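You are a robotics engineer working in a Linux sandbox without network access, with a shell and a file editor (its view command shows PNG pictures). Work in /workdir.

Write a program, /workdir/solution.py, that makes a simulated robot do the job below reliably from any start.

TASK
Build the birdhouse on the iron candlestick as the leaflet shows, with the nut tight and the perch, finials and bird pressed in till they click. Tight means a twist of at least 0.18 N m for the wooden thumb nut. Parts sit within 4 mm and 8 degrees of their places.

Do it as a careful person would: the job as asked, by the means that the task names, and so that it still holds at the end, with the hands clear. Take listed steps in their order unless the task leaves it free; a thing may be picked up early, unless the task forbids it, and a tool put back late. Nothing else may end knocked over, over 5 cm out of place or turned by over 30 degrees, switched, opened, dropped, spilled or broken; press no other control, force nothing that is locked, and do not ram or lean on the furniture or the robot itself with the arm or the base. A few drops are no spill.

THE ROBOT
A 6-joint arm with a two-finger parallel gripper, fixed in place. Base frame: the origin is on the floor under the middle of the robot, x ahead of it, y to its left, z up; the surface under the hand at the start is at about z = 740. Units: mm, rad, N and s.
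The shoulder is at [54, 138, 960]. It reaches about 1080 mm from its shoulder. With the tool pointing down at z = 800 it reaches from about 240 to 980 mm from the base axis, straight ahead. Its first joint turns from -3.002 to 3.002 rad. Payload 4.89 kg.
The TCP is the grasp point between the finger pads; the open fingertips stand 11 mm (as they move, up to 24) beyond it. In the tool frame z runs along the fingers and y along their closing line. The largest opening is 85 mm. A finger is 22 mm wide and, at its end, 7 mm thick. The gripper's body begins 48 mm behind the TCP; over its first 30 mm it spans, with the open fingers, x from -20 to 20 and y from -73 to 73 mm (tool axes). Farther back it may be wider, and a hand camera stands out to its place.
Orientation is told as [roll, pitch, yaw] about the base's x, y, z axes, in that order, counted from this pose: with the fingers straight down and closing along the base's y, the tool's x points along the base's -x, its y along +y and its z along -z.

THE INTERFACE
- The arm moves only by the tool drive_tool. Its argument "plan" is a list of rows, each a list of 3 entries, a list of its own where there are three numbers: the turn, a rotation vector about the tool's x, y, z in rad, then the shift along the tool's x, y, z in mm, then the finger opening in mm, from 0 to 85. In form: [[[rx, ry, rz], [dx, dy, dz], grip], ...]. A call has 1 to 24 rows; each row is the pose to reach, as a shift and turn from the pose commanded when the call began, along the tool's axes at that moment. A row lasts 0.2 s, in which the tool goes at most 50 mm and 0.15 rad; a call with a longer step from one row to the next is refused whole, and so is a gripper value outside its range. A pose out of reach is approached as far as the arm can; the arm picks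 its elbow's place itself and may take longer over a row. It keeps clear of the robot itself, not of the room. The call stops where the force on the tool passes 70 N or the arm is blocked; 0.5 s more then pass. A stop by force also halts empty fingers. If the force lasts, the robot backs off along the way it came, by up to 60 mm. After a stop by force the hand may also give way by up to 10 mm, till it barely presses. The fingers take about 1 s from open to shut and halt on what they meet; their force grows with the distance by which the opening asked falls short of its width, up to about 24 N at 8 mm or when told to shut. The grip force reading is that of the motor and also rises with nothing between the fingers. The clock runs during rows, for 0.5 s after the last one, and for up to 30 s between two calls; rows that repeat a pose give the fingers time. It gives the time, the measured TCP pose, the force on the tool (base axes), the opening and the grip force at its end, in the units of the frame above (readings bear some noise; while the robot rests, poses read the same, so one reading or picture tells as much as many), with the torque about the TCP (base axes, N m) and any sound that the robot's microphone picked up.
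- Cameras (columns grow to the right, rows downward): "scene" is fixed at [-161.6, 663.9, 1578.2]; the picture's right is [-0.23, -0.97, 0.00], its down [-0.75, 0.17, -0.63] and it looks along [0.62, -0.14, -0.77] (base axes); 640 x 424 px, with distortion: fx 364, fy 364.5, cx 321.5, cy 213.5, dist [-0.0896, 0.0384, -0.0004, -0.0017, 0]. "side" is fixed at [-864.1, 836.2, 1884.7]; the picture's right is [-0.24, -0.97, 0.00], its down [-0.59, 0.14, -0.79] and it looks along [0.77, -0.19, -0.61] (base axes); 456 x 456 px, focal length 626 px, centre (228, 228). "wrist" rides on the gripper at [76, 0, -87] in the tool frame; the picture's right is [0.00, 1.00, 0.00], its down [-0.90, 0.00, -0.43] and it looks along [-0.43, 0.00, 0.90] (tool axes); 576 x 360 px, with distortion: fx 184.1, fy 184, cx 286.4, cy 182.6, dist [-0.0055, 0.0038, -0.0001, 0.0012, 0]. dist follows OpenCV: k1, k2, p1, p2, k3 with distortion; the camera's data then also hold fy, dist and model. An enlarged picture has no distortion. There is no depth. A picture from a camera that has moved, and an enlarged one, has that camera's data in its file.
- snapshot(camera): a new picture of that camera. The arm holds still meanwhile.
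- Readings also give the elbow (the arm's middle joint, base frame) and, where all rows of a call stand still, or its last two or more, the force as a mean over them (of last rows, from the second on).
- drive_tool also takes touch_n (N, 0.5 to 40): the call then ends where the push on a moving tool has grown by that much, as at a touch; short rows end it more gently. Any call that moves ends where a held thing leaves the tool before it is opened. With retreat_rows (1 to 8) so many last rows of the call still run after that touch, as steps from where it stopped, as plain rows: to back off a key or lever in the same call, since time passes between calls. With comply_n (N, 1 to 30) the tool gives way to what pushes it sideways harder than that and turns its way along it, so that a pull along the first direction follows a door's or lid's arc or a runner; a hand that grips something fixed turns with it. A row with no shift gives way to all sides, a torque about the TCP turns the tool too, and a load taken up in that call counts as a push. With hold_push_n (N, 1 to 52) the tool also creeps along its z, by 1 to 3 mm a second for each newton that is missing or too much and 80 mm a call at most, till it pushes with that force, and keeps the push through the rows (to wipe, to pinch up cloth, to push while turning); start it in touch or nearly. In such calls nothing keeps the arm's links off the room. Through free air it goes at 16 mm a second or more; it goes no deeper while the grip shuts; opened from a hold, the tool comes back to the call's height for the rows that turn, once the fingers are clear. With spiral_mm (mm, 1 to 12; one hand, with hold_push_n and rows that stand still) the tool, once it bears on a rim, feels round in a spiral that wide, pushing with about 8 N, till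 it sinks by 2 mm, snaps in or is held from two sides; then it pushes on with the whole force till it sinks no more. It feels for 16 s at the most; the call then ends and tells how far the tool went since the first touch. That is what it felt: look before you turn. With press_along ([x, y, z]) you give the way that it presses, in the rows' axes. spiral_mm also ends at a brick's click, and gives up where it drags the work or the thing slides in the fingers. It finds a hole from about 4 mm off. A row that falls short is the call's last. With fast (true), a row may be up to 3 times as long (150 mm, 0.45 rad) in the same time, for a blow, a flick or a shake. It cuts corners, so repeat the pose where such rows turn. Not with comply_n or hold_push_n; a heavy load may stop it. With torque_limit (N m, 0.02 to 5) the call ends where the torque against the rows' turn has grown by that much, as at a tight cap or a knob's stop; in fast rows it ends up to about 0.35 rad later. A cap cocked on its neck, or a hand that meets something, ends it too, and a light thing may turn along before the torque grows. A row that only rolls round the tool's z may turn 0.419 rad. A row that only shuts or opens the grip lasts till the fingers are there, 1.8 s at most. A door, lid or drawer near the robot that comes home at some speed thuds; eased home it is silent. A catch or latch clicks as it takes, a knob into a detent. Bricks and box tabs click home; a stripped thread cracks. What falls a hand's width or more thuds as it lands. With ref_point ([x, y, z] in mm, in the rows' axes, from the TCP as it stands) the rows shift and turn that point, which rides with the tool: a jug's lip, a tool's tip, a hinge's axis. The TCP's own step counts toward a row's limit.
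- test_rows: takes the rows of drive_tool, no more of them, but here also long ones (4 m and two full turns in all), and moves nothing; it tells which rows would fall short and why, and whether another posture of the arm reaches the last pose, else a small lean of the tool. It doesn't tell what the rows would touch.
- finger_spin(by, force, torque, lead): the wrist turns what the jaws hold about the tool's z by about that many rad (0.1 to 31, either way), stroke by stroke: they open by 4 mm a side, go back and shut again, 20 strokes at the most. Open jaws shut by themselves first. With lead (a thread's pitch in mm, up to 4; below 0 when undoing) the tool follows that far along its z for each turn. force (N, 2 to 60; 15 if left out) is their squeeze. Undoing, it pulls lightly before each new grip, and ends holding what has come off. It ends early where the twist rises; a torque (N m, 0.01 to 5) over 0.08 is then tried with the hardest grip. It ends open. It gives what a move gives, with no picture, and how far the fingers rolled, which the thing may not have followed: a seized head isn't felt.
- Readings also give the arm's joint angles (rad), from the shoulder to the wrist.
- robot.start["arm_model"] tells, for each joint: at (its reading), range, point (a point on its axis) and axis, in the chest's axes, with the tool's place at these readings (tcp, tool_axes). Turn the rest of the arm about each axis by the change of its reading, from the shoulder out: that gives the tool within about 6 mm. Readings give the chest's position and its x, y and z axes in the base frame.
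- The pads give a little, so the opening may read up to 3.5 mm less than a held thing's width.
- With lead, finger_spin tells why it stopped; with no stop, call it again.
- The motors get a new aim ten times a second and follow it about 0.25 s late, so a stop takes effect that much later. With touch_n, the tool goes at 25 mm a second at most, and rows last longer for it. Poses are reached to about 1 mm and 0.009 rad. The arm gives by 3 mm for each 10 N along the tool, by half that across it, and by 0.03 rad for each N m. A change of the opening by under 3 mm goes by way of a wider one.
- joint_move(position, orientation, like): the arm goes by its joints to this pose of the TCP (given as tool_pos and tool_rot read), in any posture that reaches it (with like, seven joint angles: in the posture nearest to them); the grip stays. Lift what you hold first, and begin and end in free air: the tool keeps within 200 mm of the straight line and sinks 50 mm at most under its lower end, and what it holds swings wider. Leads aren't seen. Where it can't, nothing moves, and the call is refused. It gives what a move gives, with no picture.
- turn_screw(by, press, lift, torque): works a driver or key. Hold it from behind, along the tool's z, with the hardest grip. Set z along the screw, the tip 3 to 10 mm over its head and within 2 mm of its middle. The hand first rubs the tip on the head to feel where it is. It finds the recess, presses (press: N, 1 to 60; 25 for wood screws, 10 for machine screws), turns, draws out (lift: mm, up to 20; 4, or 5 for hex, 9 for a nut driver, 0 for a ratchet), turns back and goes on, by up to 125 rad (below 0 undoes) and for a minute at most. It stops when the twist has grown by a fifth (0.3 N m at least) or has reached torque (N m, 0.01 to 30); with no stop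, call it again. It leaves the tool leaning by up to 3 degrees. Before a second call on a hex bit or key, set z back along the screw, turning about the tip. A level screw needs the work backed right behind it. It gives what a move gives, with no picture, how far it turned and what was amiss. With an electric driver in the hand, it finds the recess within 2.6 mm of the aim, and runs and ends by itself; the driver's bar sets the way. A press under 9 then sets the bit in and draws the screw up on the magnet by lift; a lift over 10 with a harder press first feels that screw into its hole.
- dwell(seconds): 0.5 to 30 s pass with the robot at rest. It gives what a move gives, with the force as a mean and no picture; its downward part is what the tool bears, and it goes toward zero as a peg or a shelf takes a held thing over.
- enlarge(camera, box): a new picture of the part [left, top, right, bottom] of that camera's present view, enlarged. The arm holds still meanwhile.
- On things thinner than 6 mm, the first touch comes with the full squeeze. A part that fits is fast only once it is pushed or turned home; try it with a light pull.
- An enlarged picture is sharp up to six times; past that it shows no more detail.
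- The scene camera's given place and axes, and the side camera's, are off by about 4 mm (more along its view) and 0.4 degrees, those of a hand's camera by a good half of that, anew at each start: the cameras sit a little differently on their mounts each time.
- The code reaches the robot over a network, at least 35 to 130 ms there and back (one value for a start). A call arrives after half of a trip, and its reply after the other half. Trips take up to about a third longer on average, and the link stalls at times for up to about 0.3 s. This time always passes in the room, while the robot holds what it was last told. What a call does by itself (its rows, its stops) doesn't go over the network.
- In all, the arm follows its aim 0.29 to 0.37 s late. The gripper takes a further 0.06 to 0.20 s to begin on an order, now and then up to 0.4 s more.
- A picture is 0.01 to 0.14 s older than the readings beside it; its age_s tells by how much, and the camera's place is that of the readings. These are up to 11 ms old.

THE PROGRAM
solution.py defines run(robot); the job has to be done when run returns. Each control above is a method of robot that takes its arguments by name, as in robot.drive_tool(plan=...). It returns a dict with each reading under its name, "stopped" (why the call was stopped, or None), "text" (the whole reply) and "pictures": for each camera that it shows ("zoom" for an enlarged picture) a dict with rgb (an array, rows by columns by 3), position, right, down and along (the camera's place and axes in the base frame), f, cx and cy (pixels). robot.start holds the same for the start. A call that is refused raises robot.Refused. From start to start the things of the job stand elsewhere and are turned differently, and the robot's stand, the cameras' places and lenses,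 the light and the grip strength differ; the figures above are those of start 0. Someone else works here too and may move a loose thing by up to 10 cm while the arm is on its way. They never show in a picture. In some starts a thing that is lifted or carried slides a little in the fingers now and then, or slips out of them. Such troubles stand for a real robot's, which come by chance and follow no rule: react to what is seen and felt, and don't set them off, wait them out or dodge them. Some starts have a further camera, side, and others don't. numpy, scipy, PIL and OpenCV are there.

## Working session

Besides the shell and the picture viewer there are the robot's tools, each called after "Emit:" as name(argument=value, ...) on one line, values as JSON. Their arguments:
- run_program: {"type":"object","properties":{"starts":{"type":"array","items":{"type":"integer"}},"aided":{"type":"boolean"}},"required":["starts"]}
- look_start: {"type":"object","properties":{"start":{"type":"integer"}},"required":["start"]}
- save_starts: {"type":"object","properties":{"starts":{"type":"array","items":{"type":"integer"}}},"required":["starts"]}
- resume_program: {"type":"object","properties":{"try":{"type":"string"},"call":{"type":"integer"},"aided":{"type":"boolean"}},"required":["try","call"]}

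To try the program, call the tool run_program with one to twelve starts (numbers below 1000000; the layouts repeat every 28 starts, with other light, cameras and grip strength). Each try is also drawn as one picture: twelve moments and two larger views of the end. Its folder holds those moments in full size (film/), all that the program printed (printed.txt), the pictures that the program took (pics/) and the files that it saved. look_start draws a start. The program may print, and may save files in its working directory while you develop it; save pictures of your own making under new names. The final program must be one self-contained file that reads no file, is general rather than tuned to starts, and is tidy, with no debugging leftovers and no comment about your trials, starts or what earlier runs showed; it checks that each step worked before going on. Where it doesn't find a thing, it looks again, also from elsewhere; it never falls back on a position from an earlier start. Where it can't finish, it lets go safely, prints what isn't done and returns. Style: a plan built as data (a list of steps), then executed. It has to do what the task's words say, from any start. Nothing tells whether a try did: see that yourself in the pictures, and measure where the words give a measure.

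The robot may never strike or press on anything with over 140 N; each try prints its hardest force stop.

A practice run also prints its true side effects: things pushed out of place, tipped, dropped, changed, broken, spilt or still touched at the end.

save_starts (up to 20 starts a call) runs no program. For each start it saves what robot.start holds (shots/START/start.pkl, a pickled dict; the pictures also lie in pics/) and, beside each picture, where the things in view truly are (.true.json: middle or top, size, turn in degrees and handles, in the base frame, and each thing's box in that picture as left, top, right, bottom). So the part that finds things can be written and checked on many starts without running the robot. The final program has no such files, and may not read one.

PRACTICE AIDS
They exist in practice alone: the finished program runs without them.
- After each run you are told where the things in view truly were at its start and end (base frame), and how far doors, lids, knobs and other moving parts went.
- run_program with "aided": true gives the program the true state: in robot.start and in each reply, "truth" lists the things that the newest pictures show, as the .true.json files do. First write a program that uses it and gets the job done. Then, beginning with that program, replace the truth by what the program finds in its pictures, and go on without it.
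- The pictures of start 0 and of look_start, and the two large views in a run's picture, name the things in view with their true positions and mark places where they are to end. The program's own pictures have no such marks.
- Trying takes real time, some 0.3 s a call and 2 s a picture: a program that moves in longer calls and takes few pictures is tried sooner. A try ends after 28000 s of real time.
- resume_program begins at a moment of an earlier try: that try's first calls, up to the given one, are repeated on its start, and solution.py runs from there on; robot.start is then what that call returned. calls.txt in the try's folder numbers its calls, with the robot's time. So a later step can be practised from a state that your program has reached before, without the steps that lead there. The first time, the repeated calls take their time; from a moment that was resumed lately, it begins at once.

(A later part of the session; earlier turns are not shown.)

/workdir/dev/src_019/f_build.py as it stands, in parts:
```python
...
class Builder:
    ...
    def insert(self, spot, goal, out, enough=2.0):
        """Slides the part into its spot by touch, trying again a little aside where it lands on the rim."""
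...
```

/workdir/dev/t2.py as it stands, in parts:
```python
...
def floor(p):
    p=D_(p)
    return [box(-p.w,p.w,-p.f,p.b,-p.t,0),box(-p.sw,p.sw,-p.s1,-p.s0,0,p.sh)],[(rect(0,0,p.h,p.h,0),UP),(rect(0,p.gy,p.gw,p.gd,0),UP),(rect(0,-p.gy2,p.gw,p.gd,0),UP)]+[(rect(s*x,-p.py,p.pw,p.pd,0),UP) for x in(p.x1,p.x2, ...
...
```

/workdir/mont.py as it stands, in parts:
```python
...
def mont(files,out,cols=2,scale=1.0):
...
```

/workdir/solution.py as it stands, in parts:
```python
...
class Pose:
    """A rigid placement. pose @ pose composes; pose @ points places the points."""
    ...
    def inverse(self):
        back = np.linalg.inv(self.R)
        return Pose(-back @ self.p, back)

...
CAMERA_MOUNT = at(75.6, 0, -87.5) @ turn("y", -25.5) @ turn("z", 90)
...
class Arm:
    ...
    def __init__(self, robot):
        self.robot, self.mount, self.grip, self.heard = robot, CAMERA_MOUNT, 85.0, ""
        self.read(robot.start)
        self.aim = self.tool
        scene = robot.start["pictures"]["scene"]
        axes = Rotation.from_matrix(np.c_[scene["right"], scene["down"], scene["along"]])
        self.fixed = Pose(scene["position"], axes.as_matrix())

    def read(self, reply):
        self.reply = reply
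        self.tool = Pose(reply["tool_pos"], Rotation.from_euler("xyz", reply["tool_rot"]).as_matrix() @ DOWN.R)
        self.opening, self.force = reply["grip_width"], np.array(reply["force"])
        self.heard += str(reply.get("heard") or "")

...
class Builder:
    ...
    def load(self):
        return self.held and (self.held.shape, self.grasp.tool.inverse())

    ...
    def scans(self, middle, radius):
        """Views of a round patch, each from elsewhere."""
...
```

View /workdir/runs/035_start16/film.png

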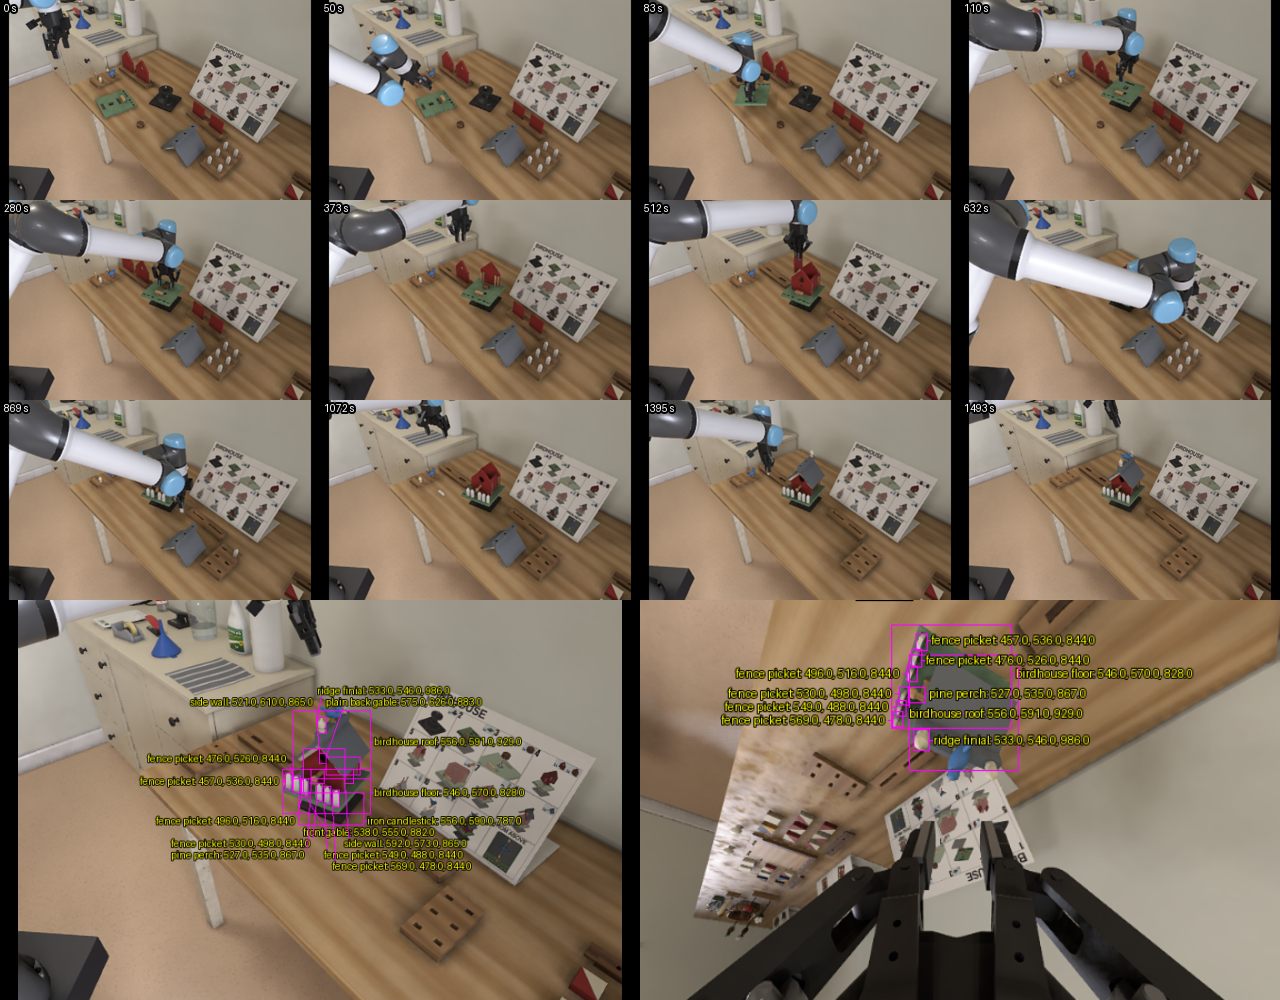

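```bash
cd /workdir; cat runs/035_start14/printed.txt | cut -c1-200; ls runs/035_start14/pics | head -6; ls runs/035_start14/pics | tail -8; ls runs/035_start14/pics | wc -l; cat mont.py | head -30
cat > /tmp/meas.py <<'EOF'
import numpy as np, math
# candlestick(x,y,yaw); floor(x,y,z,yaw); back, front, wall, wall, roof, 6 pickets, nut, perch, finial (x,y,z,yaw)
D={
14:[(506,652,44),(490,636,828,-45),(534,680,882,135),(477,624,883,-46),(535,624,865,44),(478,681,865,45),(507,653,929,134),(453,573,844,-45),(468,557,844,-46),(483,542,844,-45),(426,600,844,135),(410,615,844,134),(395,631,844,135),(506,652,836,0),(461,608,867,0),(471,618,987,0)],
15:[(573,600,-41),(558,583,828,-40),(599,630,882,140),(548,570,882,-40),(604,574,865,49),(543,626,865,50),(573,600,929,140),(527,516,844,-40),(543,501,844,-40),(560,488,844,-40),(498,541,844,140),(481,555,844,140),(464,569,844,140),(573,600,836,0),(533,552,867,0),(541,562,986,0)],
16:[(556,590,-28),(546,570,828,-28),(575,626,883,152),(538,555,882,-27),(592,573,865,63),(521,610,865,63),(556,591,929,-27),(530,498,844,-28),(549,488,844,-27),(569,478,844,-27),(496,516,844,153),(476,526,844,153),(457,536,844,-28),(556,590,836,0),(527,535,867,0),(533,546,986,0)],
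17:[(518,517,175),(516,495,828,-5),(521,557,882,175),(515,477,883,-5),(558,514,865,85),(478,521,865,85),(518,516,929,-5),(528,422,844,-5),(551,420,844,-5),(572,418,844,-4),(490,425,844,175),(469,427,844,175),(447,429,844,175),(518,517,836,0),(513,455,867,0),(514,466,987,0)],
18:[(545,663,-40),(531,646,828,-39),(570,694,882,141),(520,633,882,-40),(577,638,865,50),(515,689,865,50),(546,664,929,140),(500,578,844,-39),(517,564,844,-39),(534,550,844,-39),(470,603,844,141),(453,616,844,141),(437,631,844,141),(545,663,836,0),(505,615,867,0),(514,625,986,0)],
19:[(505,648,72),(498,627,828,-18),(518,686,882,162),(493,610,883,-18),(468,661,865,72),(544,637,865,72),(505,647,929,-18),(495,553,844,-18),(516,546,844,-18),(536,539,844,-18),(458,565,844,162),(437,572,844,162),(417,578,844,-18),(505,648,836,0),(486,588,867,0),(490,600,987,0)],
20:[(401,434,133),(384,419,828,-47),(430,461,882,133),(372,407,883,-47),(428,405,865,43),(374,464,865,43),(402,435,929,-47),(319,385,844,133),(304,400,844,133),(289,416,844,133),(345,356,844,-47),(359,340,844,-47),(374,324,844,-47),(401,434,836,0),(355,392,867,0),(365,401,987,0)],
21:[(459,365,-37),(445,347,828,-37),(483,397,882,143),(435,333,883,-37),(428,389,865,53),(492,341,865,53),(460,366,929,-37),(418,278,844,-36),(435,265,844,-36),(453,252,844,-37),(388,301,844,143),(370,314,844,143),(352,327,844,144),(459,365,836,0),(422,315,867,0),(430,326,987,0)],
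22:[(510,711,-130),(496,694,828,-40),(536,741,882,140),(485,681,883,-40),(542,686,865,50),(481,737,865,50),(511,711,929,-40),(465,627,844,-40),(481,613,844,-40),(498,599,844,-40),(436,652,844,140),(419,666,844,139),(402,680,844,140),(510,711,836,0),(471,663,867,0),(479,673,987,0)],
23:[(545,615,151),(534,595,828,-29),(564,649,882,151),(526,580,882,-29),(580,596,865,61),(510,635,865,61),(544,614,929,-29),(516,524,844,-29),(535,512,844,-29),(554,502,844,151),(483,542,844,152),(463,552,844,151),(444,563,844,-29),(545,615,836,0),(515,560,867,0),(520,570,986,0)]}
Z0=826.7
want={'floor':[(0,-22,1.5)],'back':[(0,39.5,55.5)],'front':[(0,-39.5,55.5)],'wall':[(s*40,0,38.5) for s in(-1,1)],'roof':[(0,0,102.4)],
'picket':[(x,-94,17) for x in(19,-19,41,-41,63,-63)],'nut':[(0,0,9)],'perch':[(0,-62.5,41)],'finial':[(0,s*50,160.1) for s in(-1,1)]}
names=['floor','back','front','wall','wall','roof']+['picket']*6+['nut','perch','finial']
for s,r in D.items():
    c=r[0]; yaw=c[2]+90*round((r[1][3]-c[2])/90); a=math.radians(yaw); R=np.array([[math.cos(a),math.sin(a)],[-math.sin(a),math.cos(a)]])
    e=[];t=[]
    for n,p in zip(names,r[1:]):
        l=np.r_[R@(np.array(p[:2])-c[:2]),p[2]-Z0]; e.append((min(np.linalg.norm(l-w) for w in want[n]),n))
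        if n not in('nut','perch','finial'): t.append(abs((p[3]-yaw+45)%90-45))
    print(s,'worst shift %.1f mm (%s), worst turn %d deg'%(*max(e),max(t)))
EOF
python3 /tmp/meas.py
```

```text
The birdhouse is built.
000_scene.json
000_scene.png
000_side.json
000_side.png
000_wrist.json
000_wrist.png
742_zoom.json
742_zoom.png
746_zoom.json
746_zoom.png
750_zoom.json
750_zoom.png
754_zoom.json
754_zoom.png
338
import sys,cv2,numpy as np
def mont(files,out,cols=2,scale=1.0):
    ims=[cv2.imread(f) if isinstance(f,str) else f for f in files]
    if scale!=1: ims=[cv2.resize(i,None,fx=scale,fy=scale,interpolation=cv2.INTER_AREA if scale<1 else cv2.INTER_CUBIC) for i in ims]
    h=max(i.shape[0] for i in ims); w=max(i.shape[1] for i in ims)
    rows=(len(ims)+cols-1)//cols
    M=np.zeros((rows*h,cols*w,3),np.uint8)
    for k,i in enumerate(ims):
        M[(k//cols)*h:(k//cols)*h+i.shape[0],(k%cols)*w:(k%cols)*w+i.shape[1]]=i
    cv2.imwrite(out,M)
if __name__=='__main__':
    mont(sys.argv[4:],sys.argv[1],int(sys.argv[2]),float(sys.argv[3]))
14 worst shift 1.5 mm (wall), worst turn 1 deg
15 worst shift 1.5 mm (picket), worst turn 1 deg
16 worst shift 1.9 mm (wall), worst turn 1 deg
17 worst shift 1.3 mm (finial), worst turn 1 deg
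18 worst shift 1.5 mm (wall), worst turn 1 deg
19 worst shift 1.7 mm (wall), worst turn 0 deg
20 worst shift 1.4 mm (roof), worst turn 0 deg
21 worst shift 1.4 mm (finial), worst turn 1 deg
22 worst shift 1.7 mm (wall), worst turn 1 deg
23 worst shift 1.7 mm (finial), worst turn 1 deg
```

```bash
cd /workdir; python3 - <<'EOF'
import glob
from mont import mont
for name,ss in (('a',range(14,19)),('b',range(19,24))):
    fs=[]
    for s in ss: fs+=sorted(glob.glob(f'runs/035_start{s}/pics/*_zoom.png'),key=lambda f:int(f.split('/')[-1].split('_')[0]))[-3:]
    mont(fs,f'/tmp/end_{name}.png',3,0.85)
EOF
```

```text
(no output)
```

View /tmp/end_a.png

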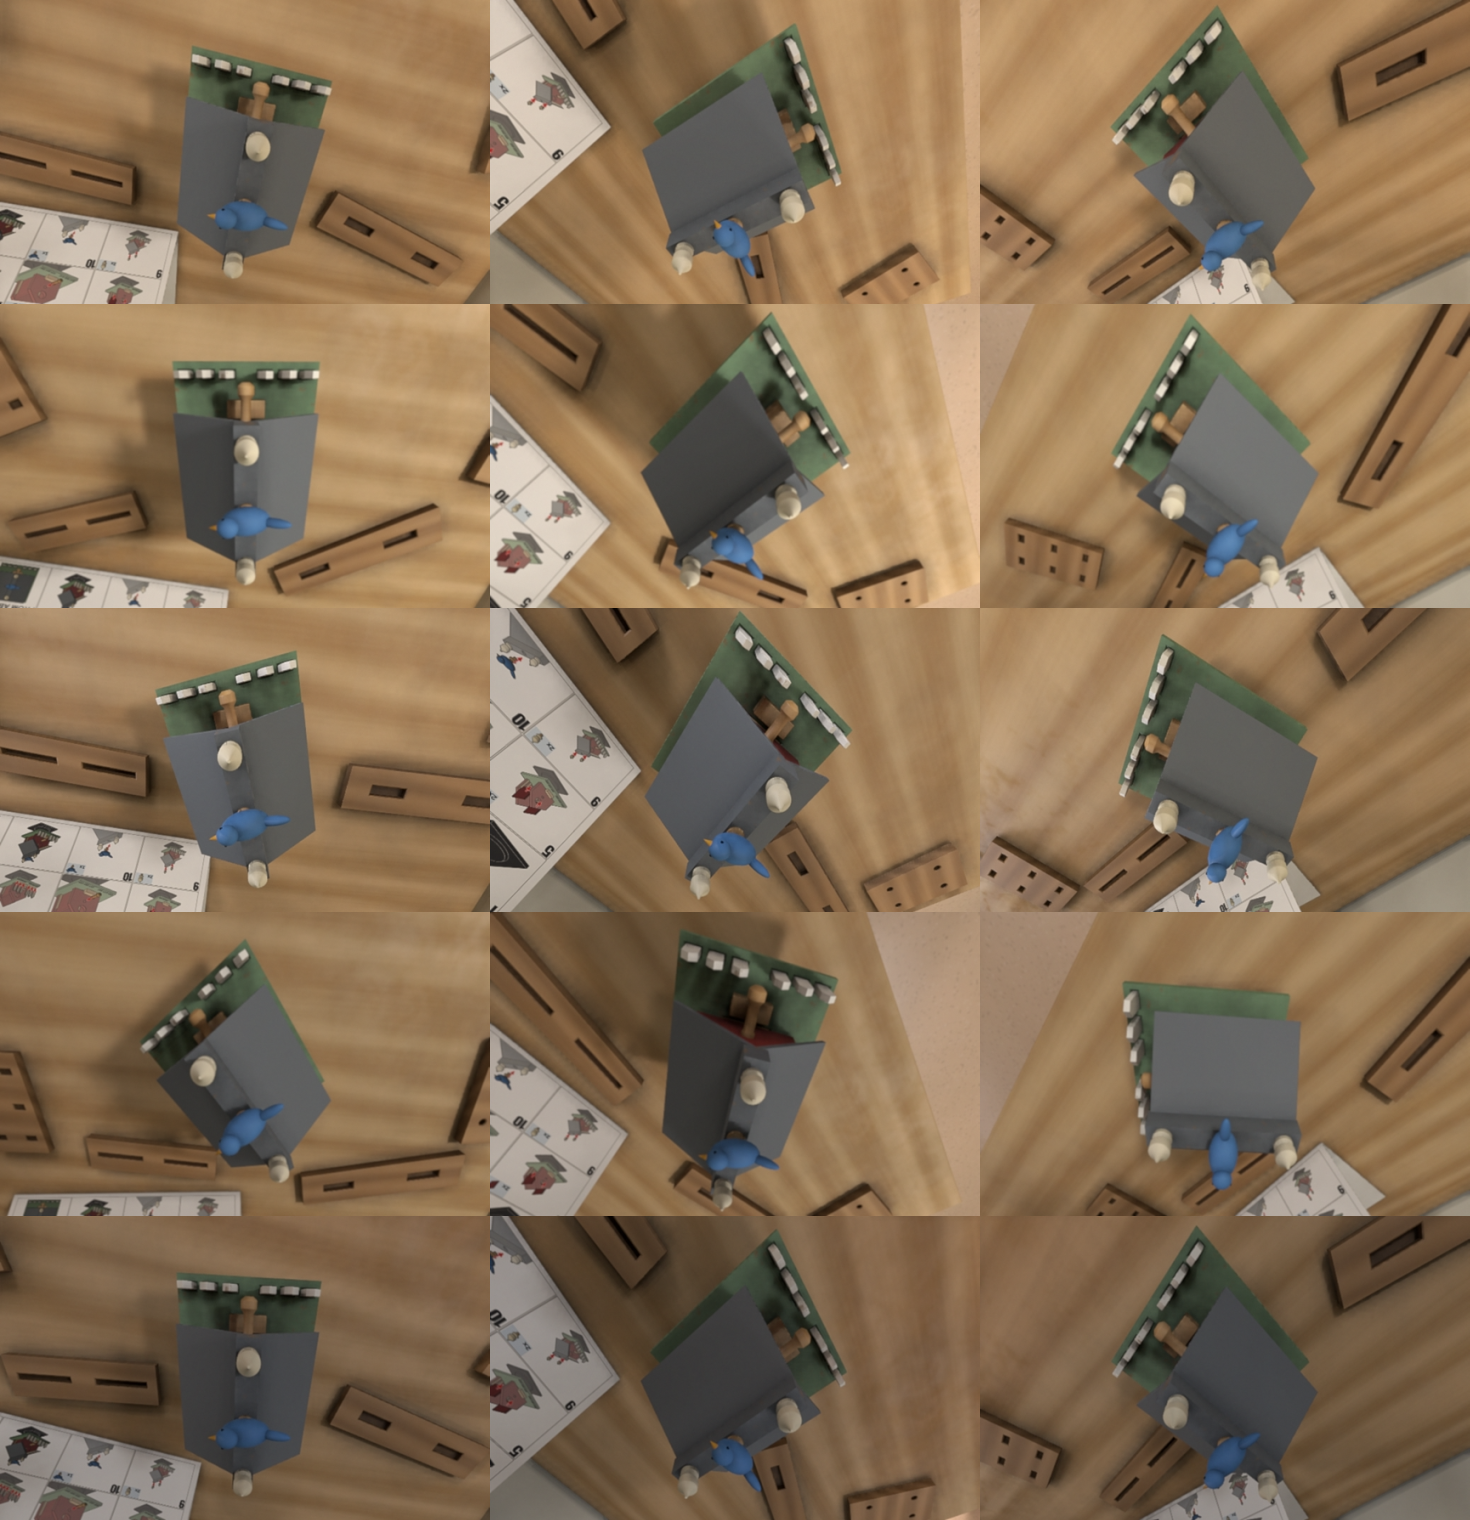

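View /tmp/end_b.png

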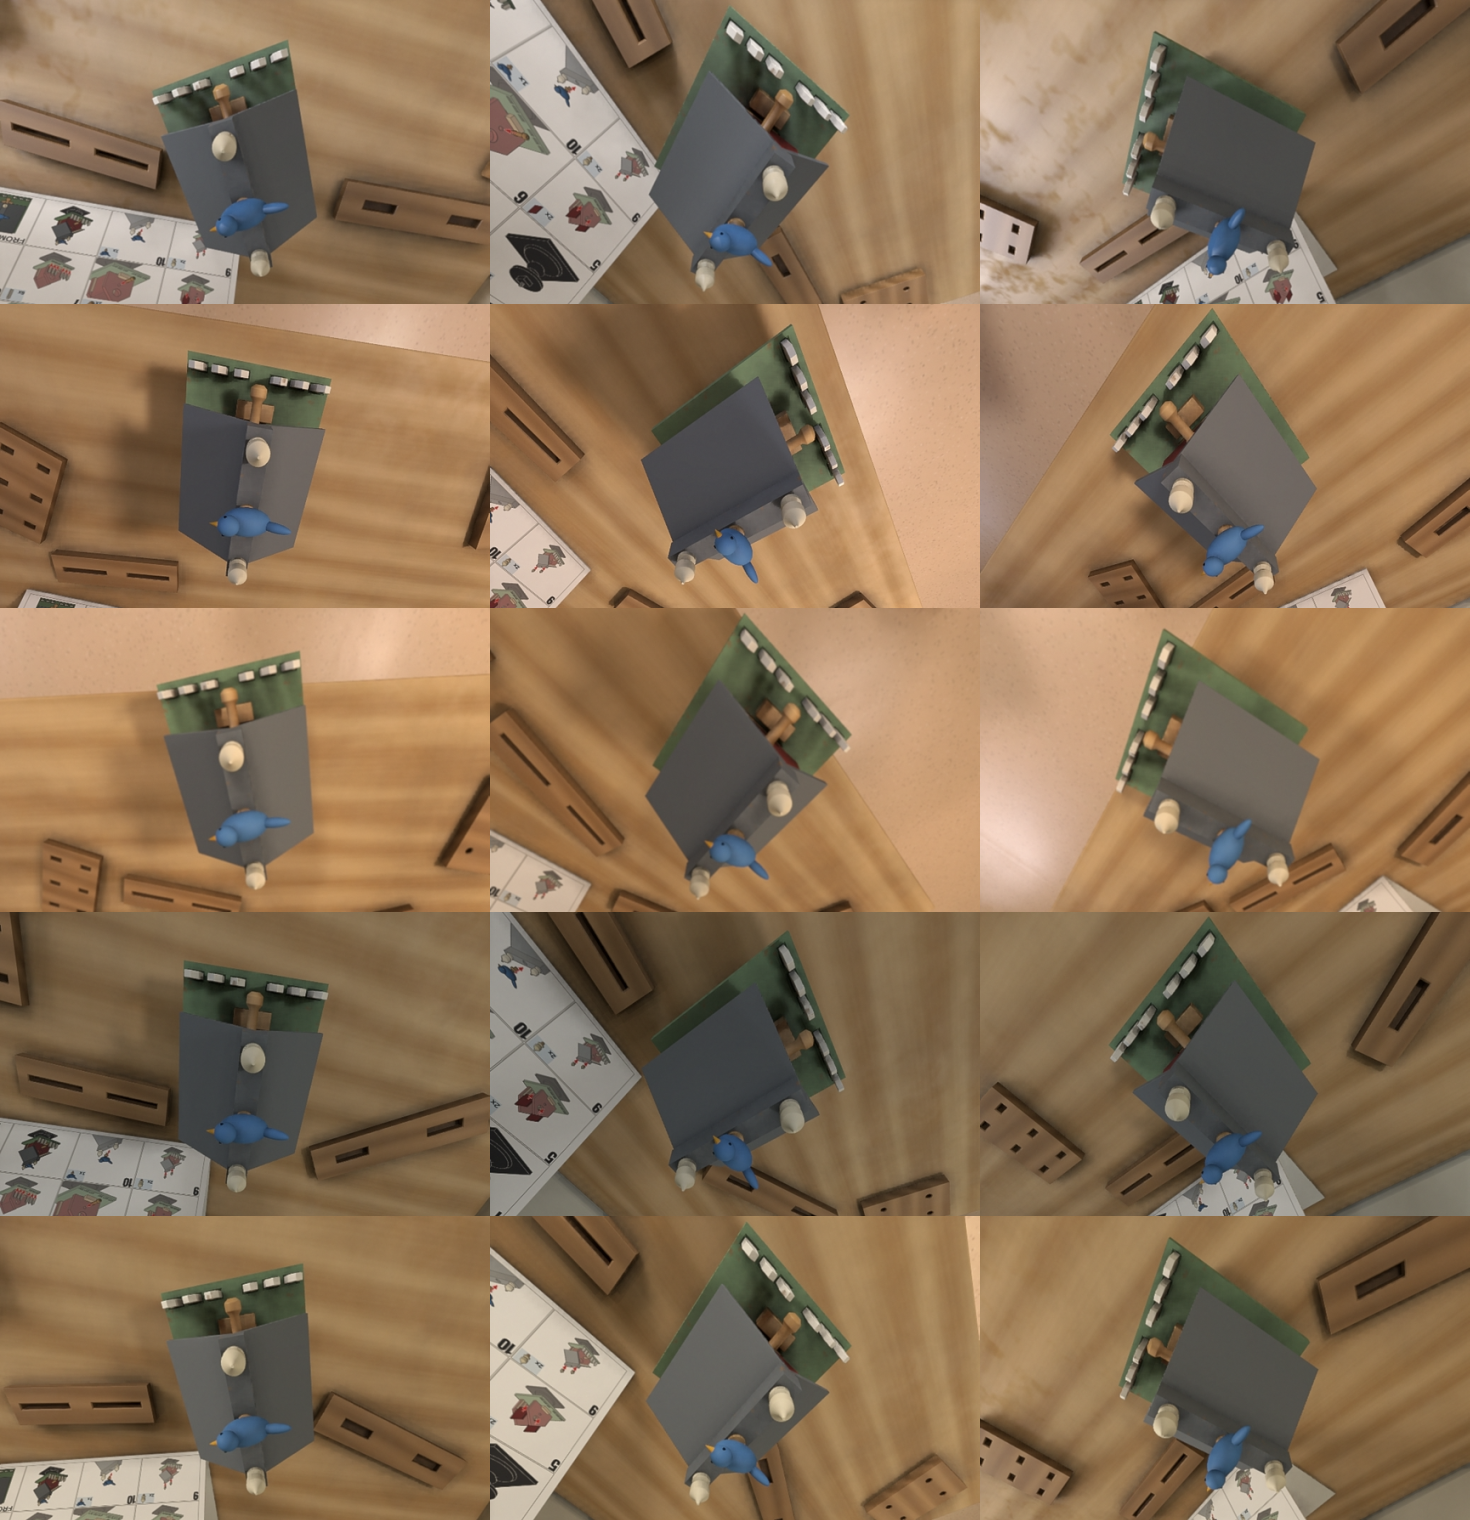

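```bash
cd /workdir; cat > /tmp/sc.py <<'EOF'
exec(open('/workdir/solution.py').read())
import glob,json,sys
sys.path.insert(0,'/workdir')
from mont import mont
out=[]
for s in range(14,24):
    fs=sorted(glob.glob(f'runs/035_start{s}/pics/*_zoom.json'),key=lambda f:int(f.split('/')[-1].split('_')[0]))
    rows=[]
    for f in fs:
        j=json.load(open(f)); R=np.c_[j['right'],j['down'],j['along']]
        T=Pose(j['position'],R)@CAMERA_MOUNT.inverse()
        rows.append((f[:-4]+'png',math.degrees(math.acos(np.clip(-T.R[2,2],-1,1))),T.p,j['position'][2]>1450))
    hits=[i for i in range(12,len(rows)-3) if abs(rows[i][1]-10)<1.2 and abs(rows[i+1][1]-20)<1.2 and not rows[i][3]]
    print(s,'scene looks',sum(r[3] for r in rows),'scans at',[rows[i][0].split('/')[-1][:3] for i in hits])
    for i in hits:
        im=cv2.imread(rows[i][0]); cv2.putText(im,f'{s}: '+rows[i][0].split('/')[-1][:3],(8,34),0,1.1,(0,255,255),2); out.append(im)
mont(out,'/tmp/scans.png',4,0.7)
EOF
python3 /tmp/sc.py
```

```text
14 scene looks 19 scans at ['107', '121']
15 scene looks 0 scans at ['109', '122']
16 scene looks 23 scans at ['549', '561', '610', '622', '720', '733']
17 scene looks 22 scans at ['068', '082', '562', '574']
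18 scene looks 21 scans at ['106', '120']
19 scene looks 0 scans at []
20 scene looks 0 scans at []
21 scene looks 20 scans at []
22 scene looks 24 scans at ['243', '255']
23 scene looks 0 scans at []
```

View /tmp/scans.png

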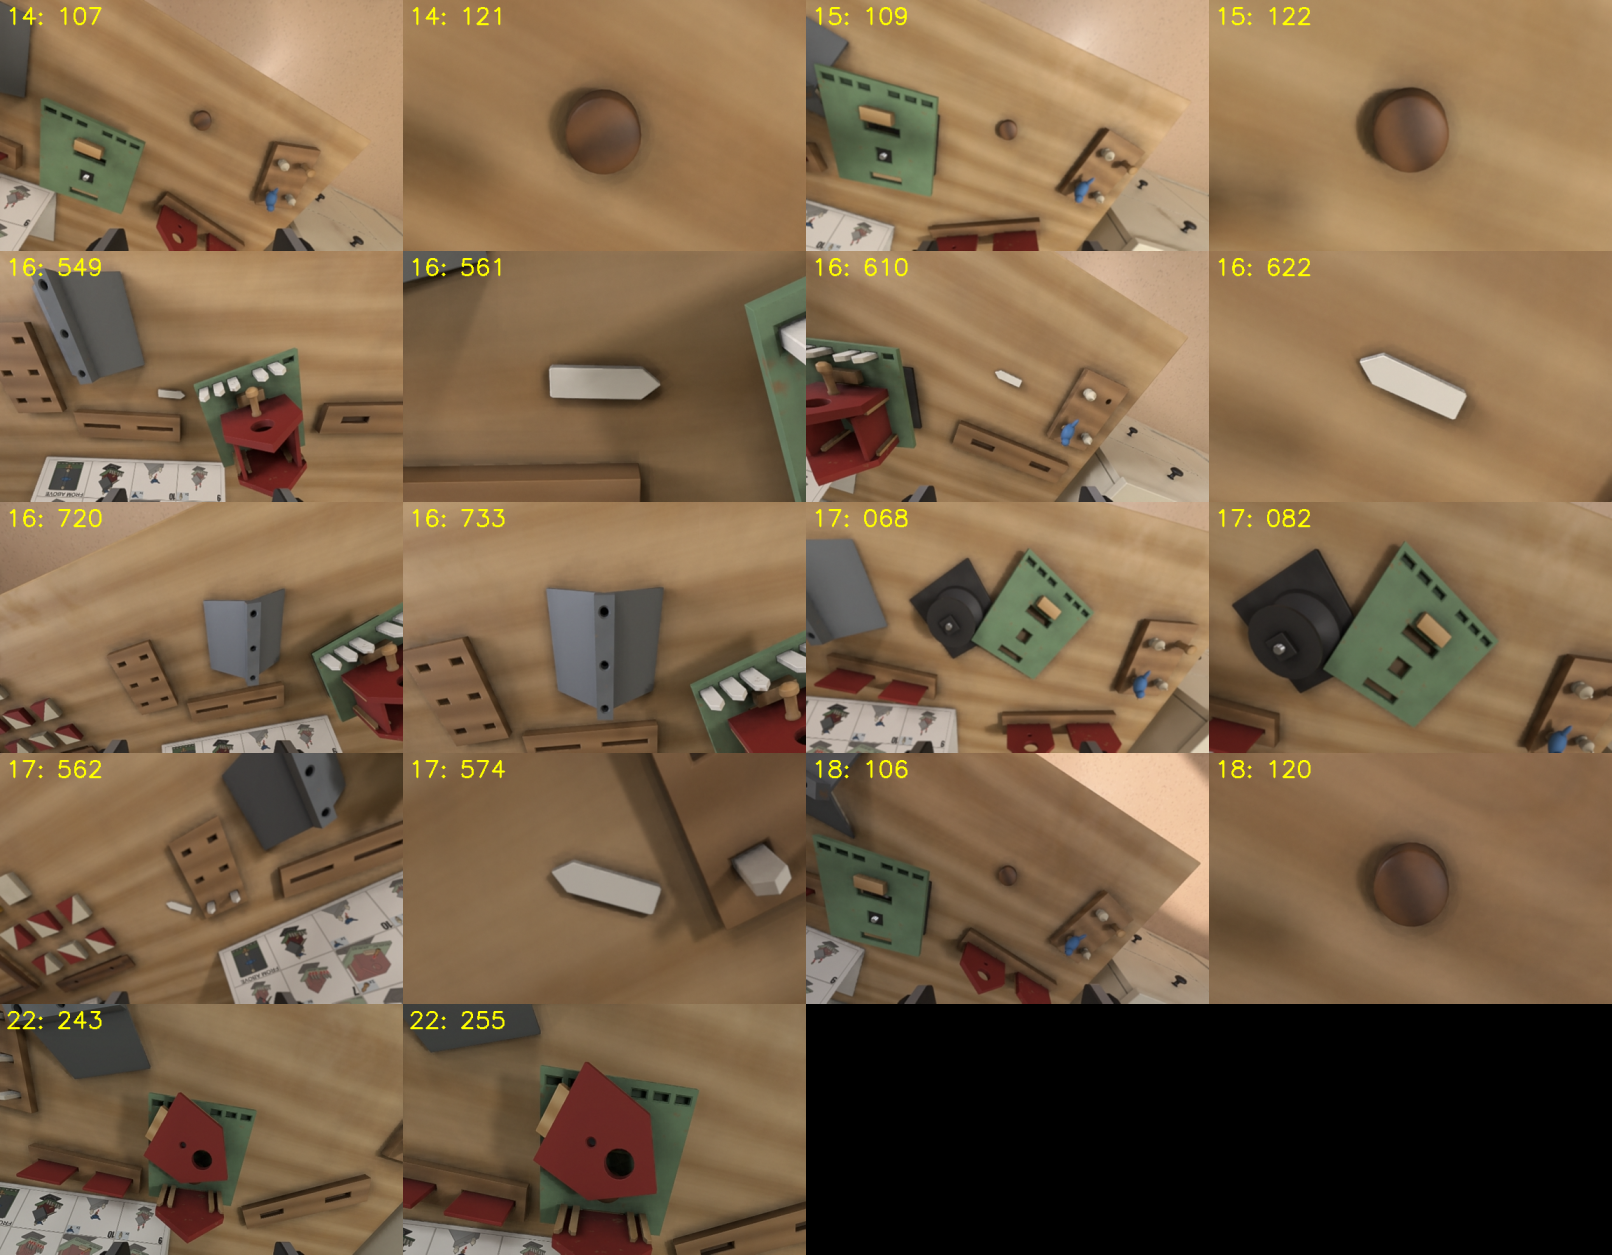

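```bash
cd /workdir; python3 - <<'EOF'
import glob,cv2
from mont import mont
out=[]
for s,n in ((14,107),(15,109),(18,106),(16,549),(16,720),(17,68),(17,562),(22,243)):
    fs=sorted(glob.glob(f'runs/035_start{s}/pics/*_zoom.png'),key=lambda f:int(f.split('/')[-1].split('_')[0]))
    i=[int(f.split('/')[-1].split('_')[0]) for f in fs].index(n)
    for f in fs[i-4:i+1]:
        im=cv2.resize(cv2.imread(f),(576,360)); cv2.putText(im,f'{s}: '+f.split('/')[-1][:3],(8,34),0,1.1,(0,255,255),2); out.append(im)
mont(out,'/tmp/pre.png',5,0.56)
EOF
md5sum solution.py runs/035_start14/solution.py
```

```text
5dfeda4b32bfb7acd98282b33324e2c9  solution.py
5dfeda4b32bfb7acd98282b33324e2c9  runs/035_start14/solution.py
```

View /tmp/pre.png

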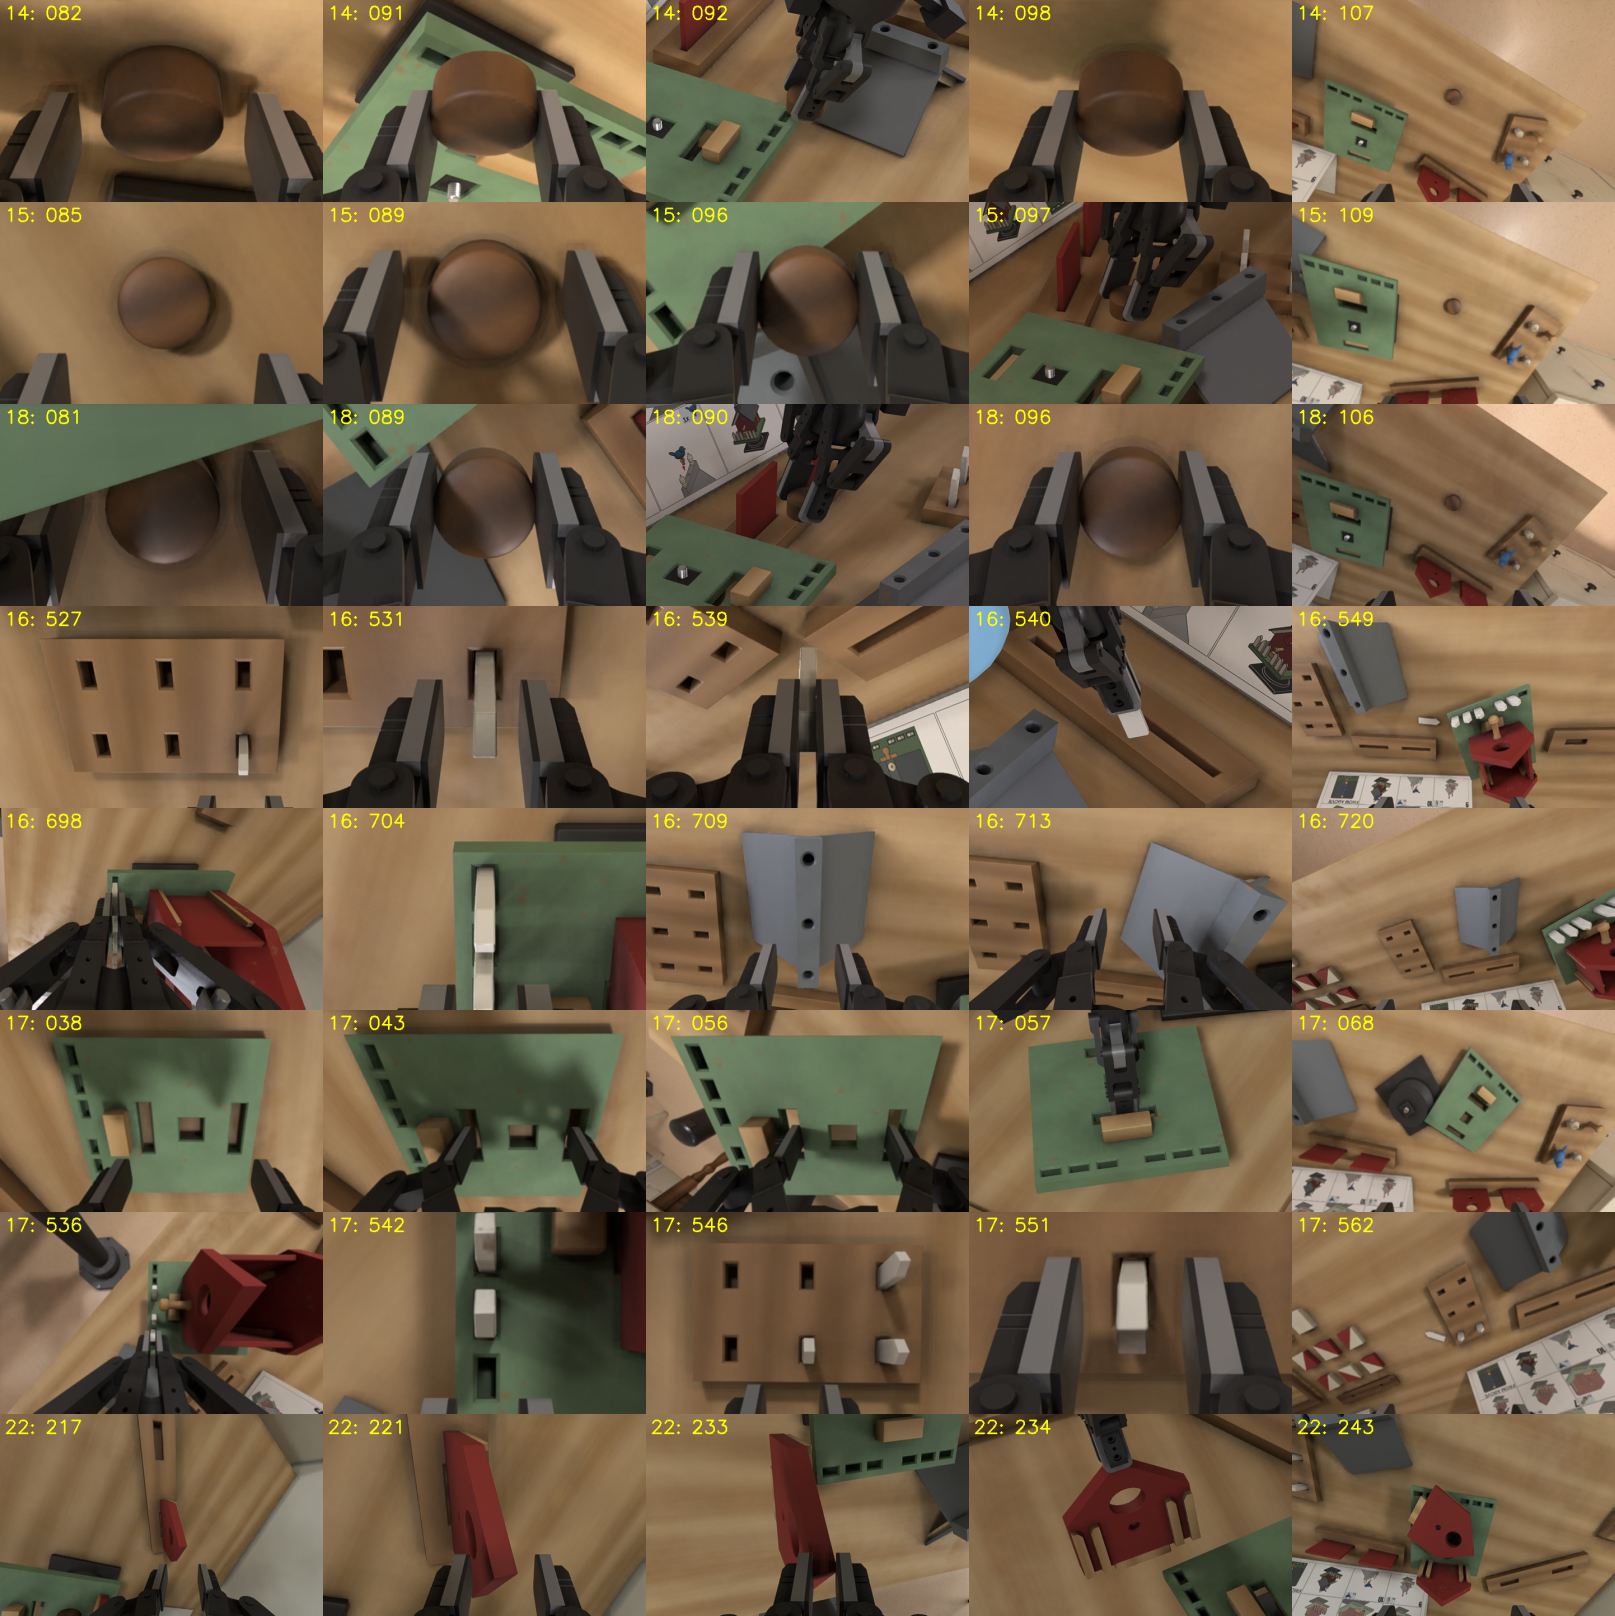

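```bash
cd /workdir; echo 15; sed -n 82,104p runs/035_start15/calls.txt | tr '\n' ';'; echo; ls runs/035_start15/pics | grep -E '^(09[0-9]|10[0-9])_.*png' | tr '\n' ' '; echo; echo 14; sed -n 80,102p runs/035_start14/calls.txt | tr '\n' ';'; echo; ls runs/035_start14/pics | grep -E '^(09[0-9]|10[0-9])_.*png' | tr '\n' ' '; echo; ls runs/035_start15/film; python3 - <<'EOF'
import json
for s,n in ((15,'109'),(15,'122'),(14,'107'),(14,'121')):
    j=json.load(open(f'/workdir/runs/035_start{s}/pics/{n}_zoom.json')); print(s,n,[round(v) for v in j['position']])
EOF
```

```text
15
82 148.9 s drive_tool;83 152.3 s drive_tool;84 154.2 s drive_tool;85 155.2 s dwell;86 157.8 s drive_tool;87 159.2 s drive_tool;88 162.0 s drive_tool;89 167.3 s drive_tool;90 168.3 s dwell;91 168.4 s enlarge;92 171.1 s drive_tool;93 171.9 s drive_tool;94 173.0 s dwell;95 173.0 s enlarge;96 177.6 s drive_tool;97 178.6 s dwell;98 178.6 s enlarge;99 191.0 s drive_tool;100 192.9 s drive_tool;101 193.9 s dwell;102 194.0 s enlarge;103 194.9 s drive_tool;104 197.3 s drive_tool;
096_zoom.png 097_zoom.png 109_zoom.png 
14
80 145.5 s dwell;81 145.6 s enlarge;82 146.8 s drive_tool;83 148.9 s drive_tool;84 149.9 s drive_tool;85 151.4 s drive_tool;86 154.1 s drive_tool;87 155.4 s drive_tool;88 156.4 s dwell;89 156.5 s enlarge;90 159.2 s drive_tool;91 160.0 s drive_tool;92 161.1 s dwell;93 161.2 s enlarge;94 165.7 s drive_tool;95 166.5 s drive_tool;96 167.6 s dwell;97 167.6 s enlarge;98 179.8 s drive_tool;99 181.9 s drive_tool;100 182.9 s dwell;101 183.0 s enlarge;102 183.9 s drive_tool;
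091_zoom.png 092_zoom.png 098_zoom.png 107_zoom.png 
00_0s.png
01_48s.png
02_86s.png
03_125s.png
04_162s.png
05_223s.png
06_442s.png
07_543s.png
08_672s.png
09_831s.png
10_1140s.png
11_1300s.png
15 109 [341, 574, 1146]
15 122 [356, 608, 991]
14 107 [248, 550, 1146]
14 121 [261, 583, 990]
```

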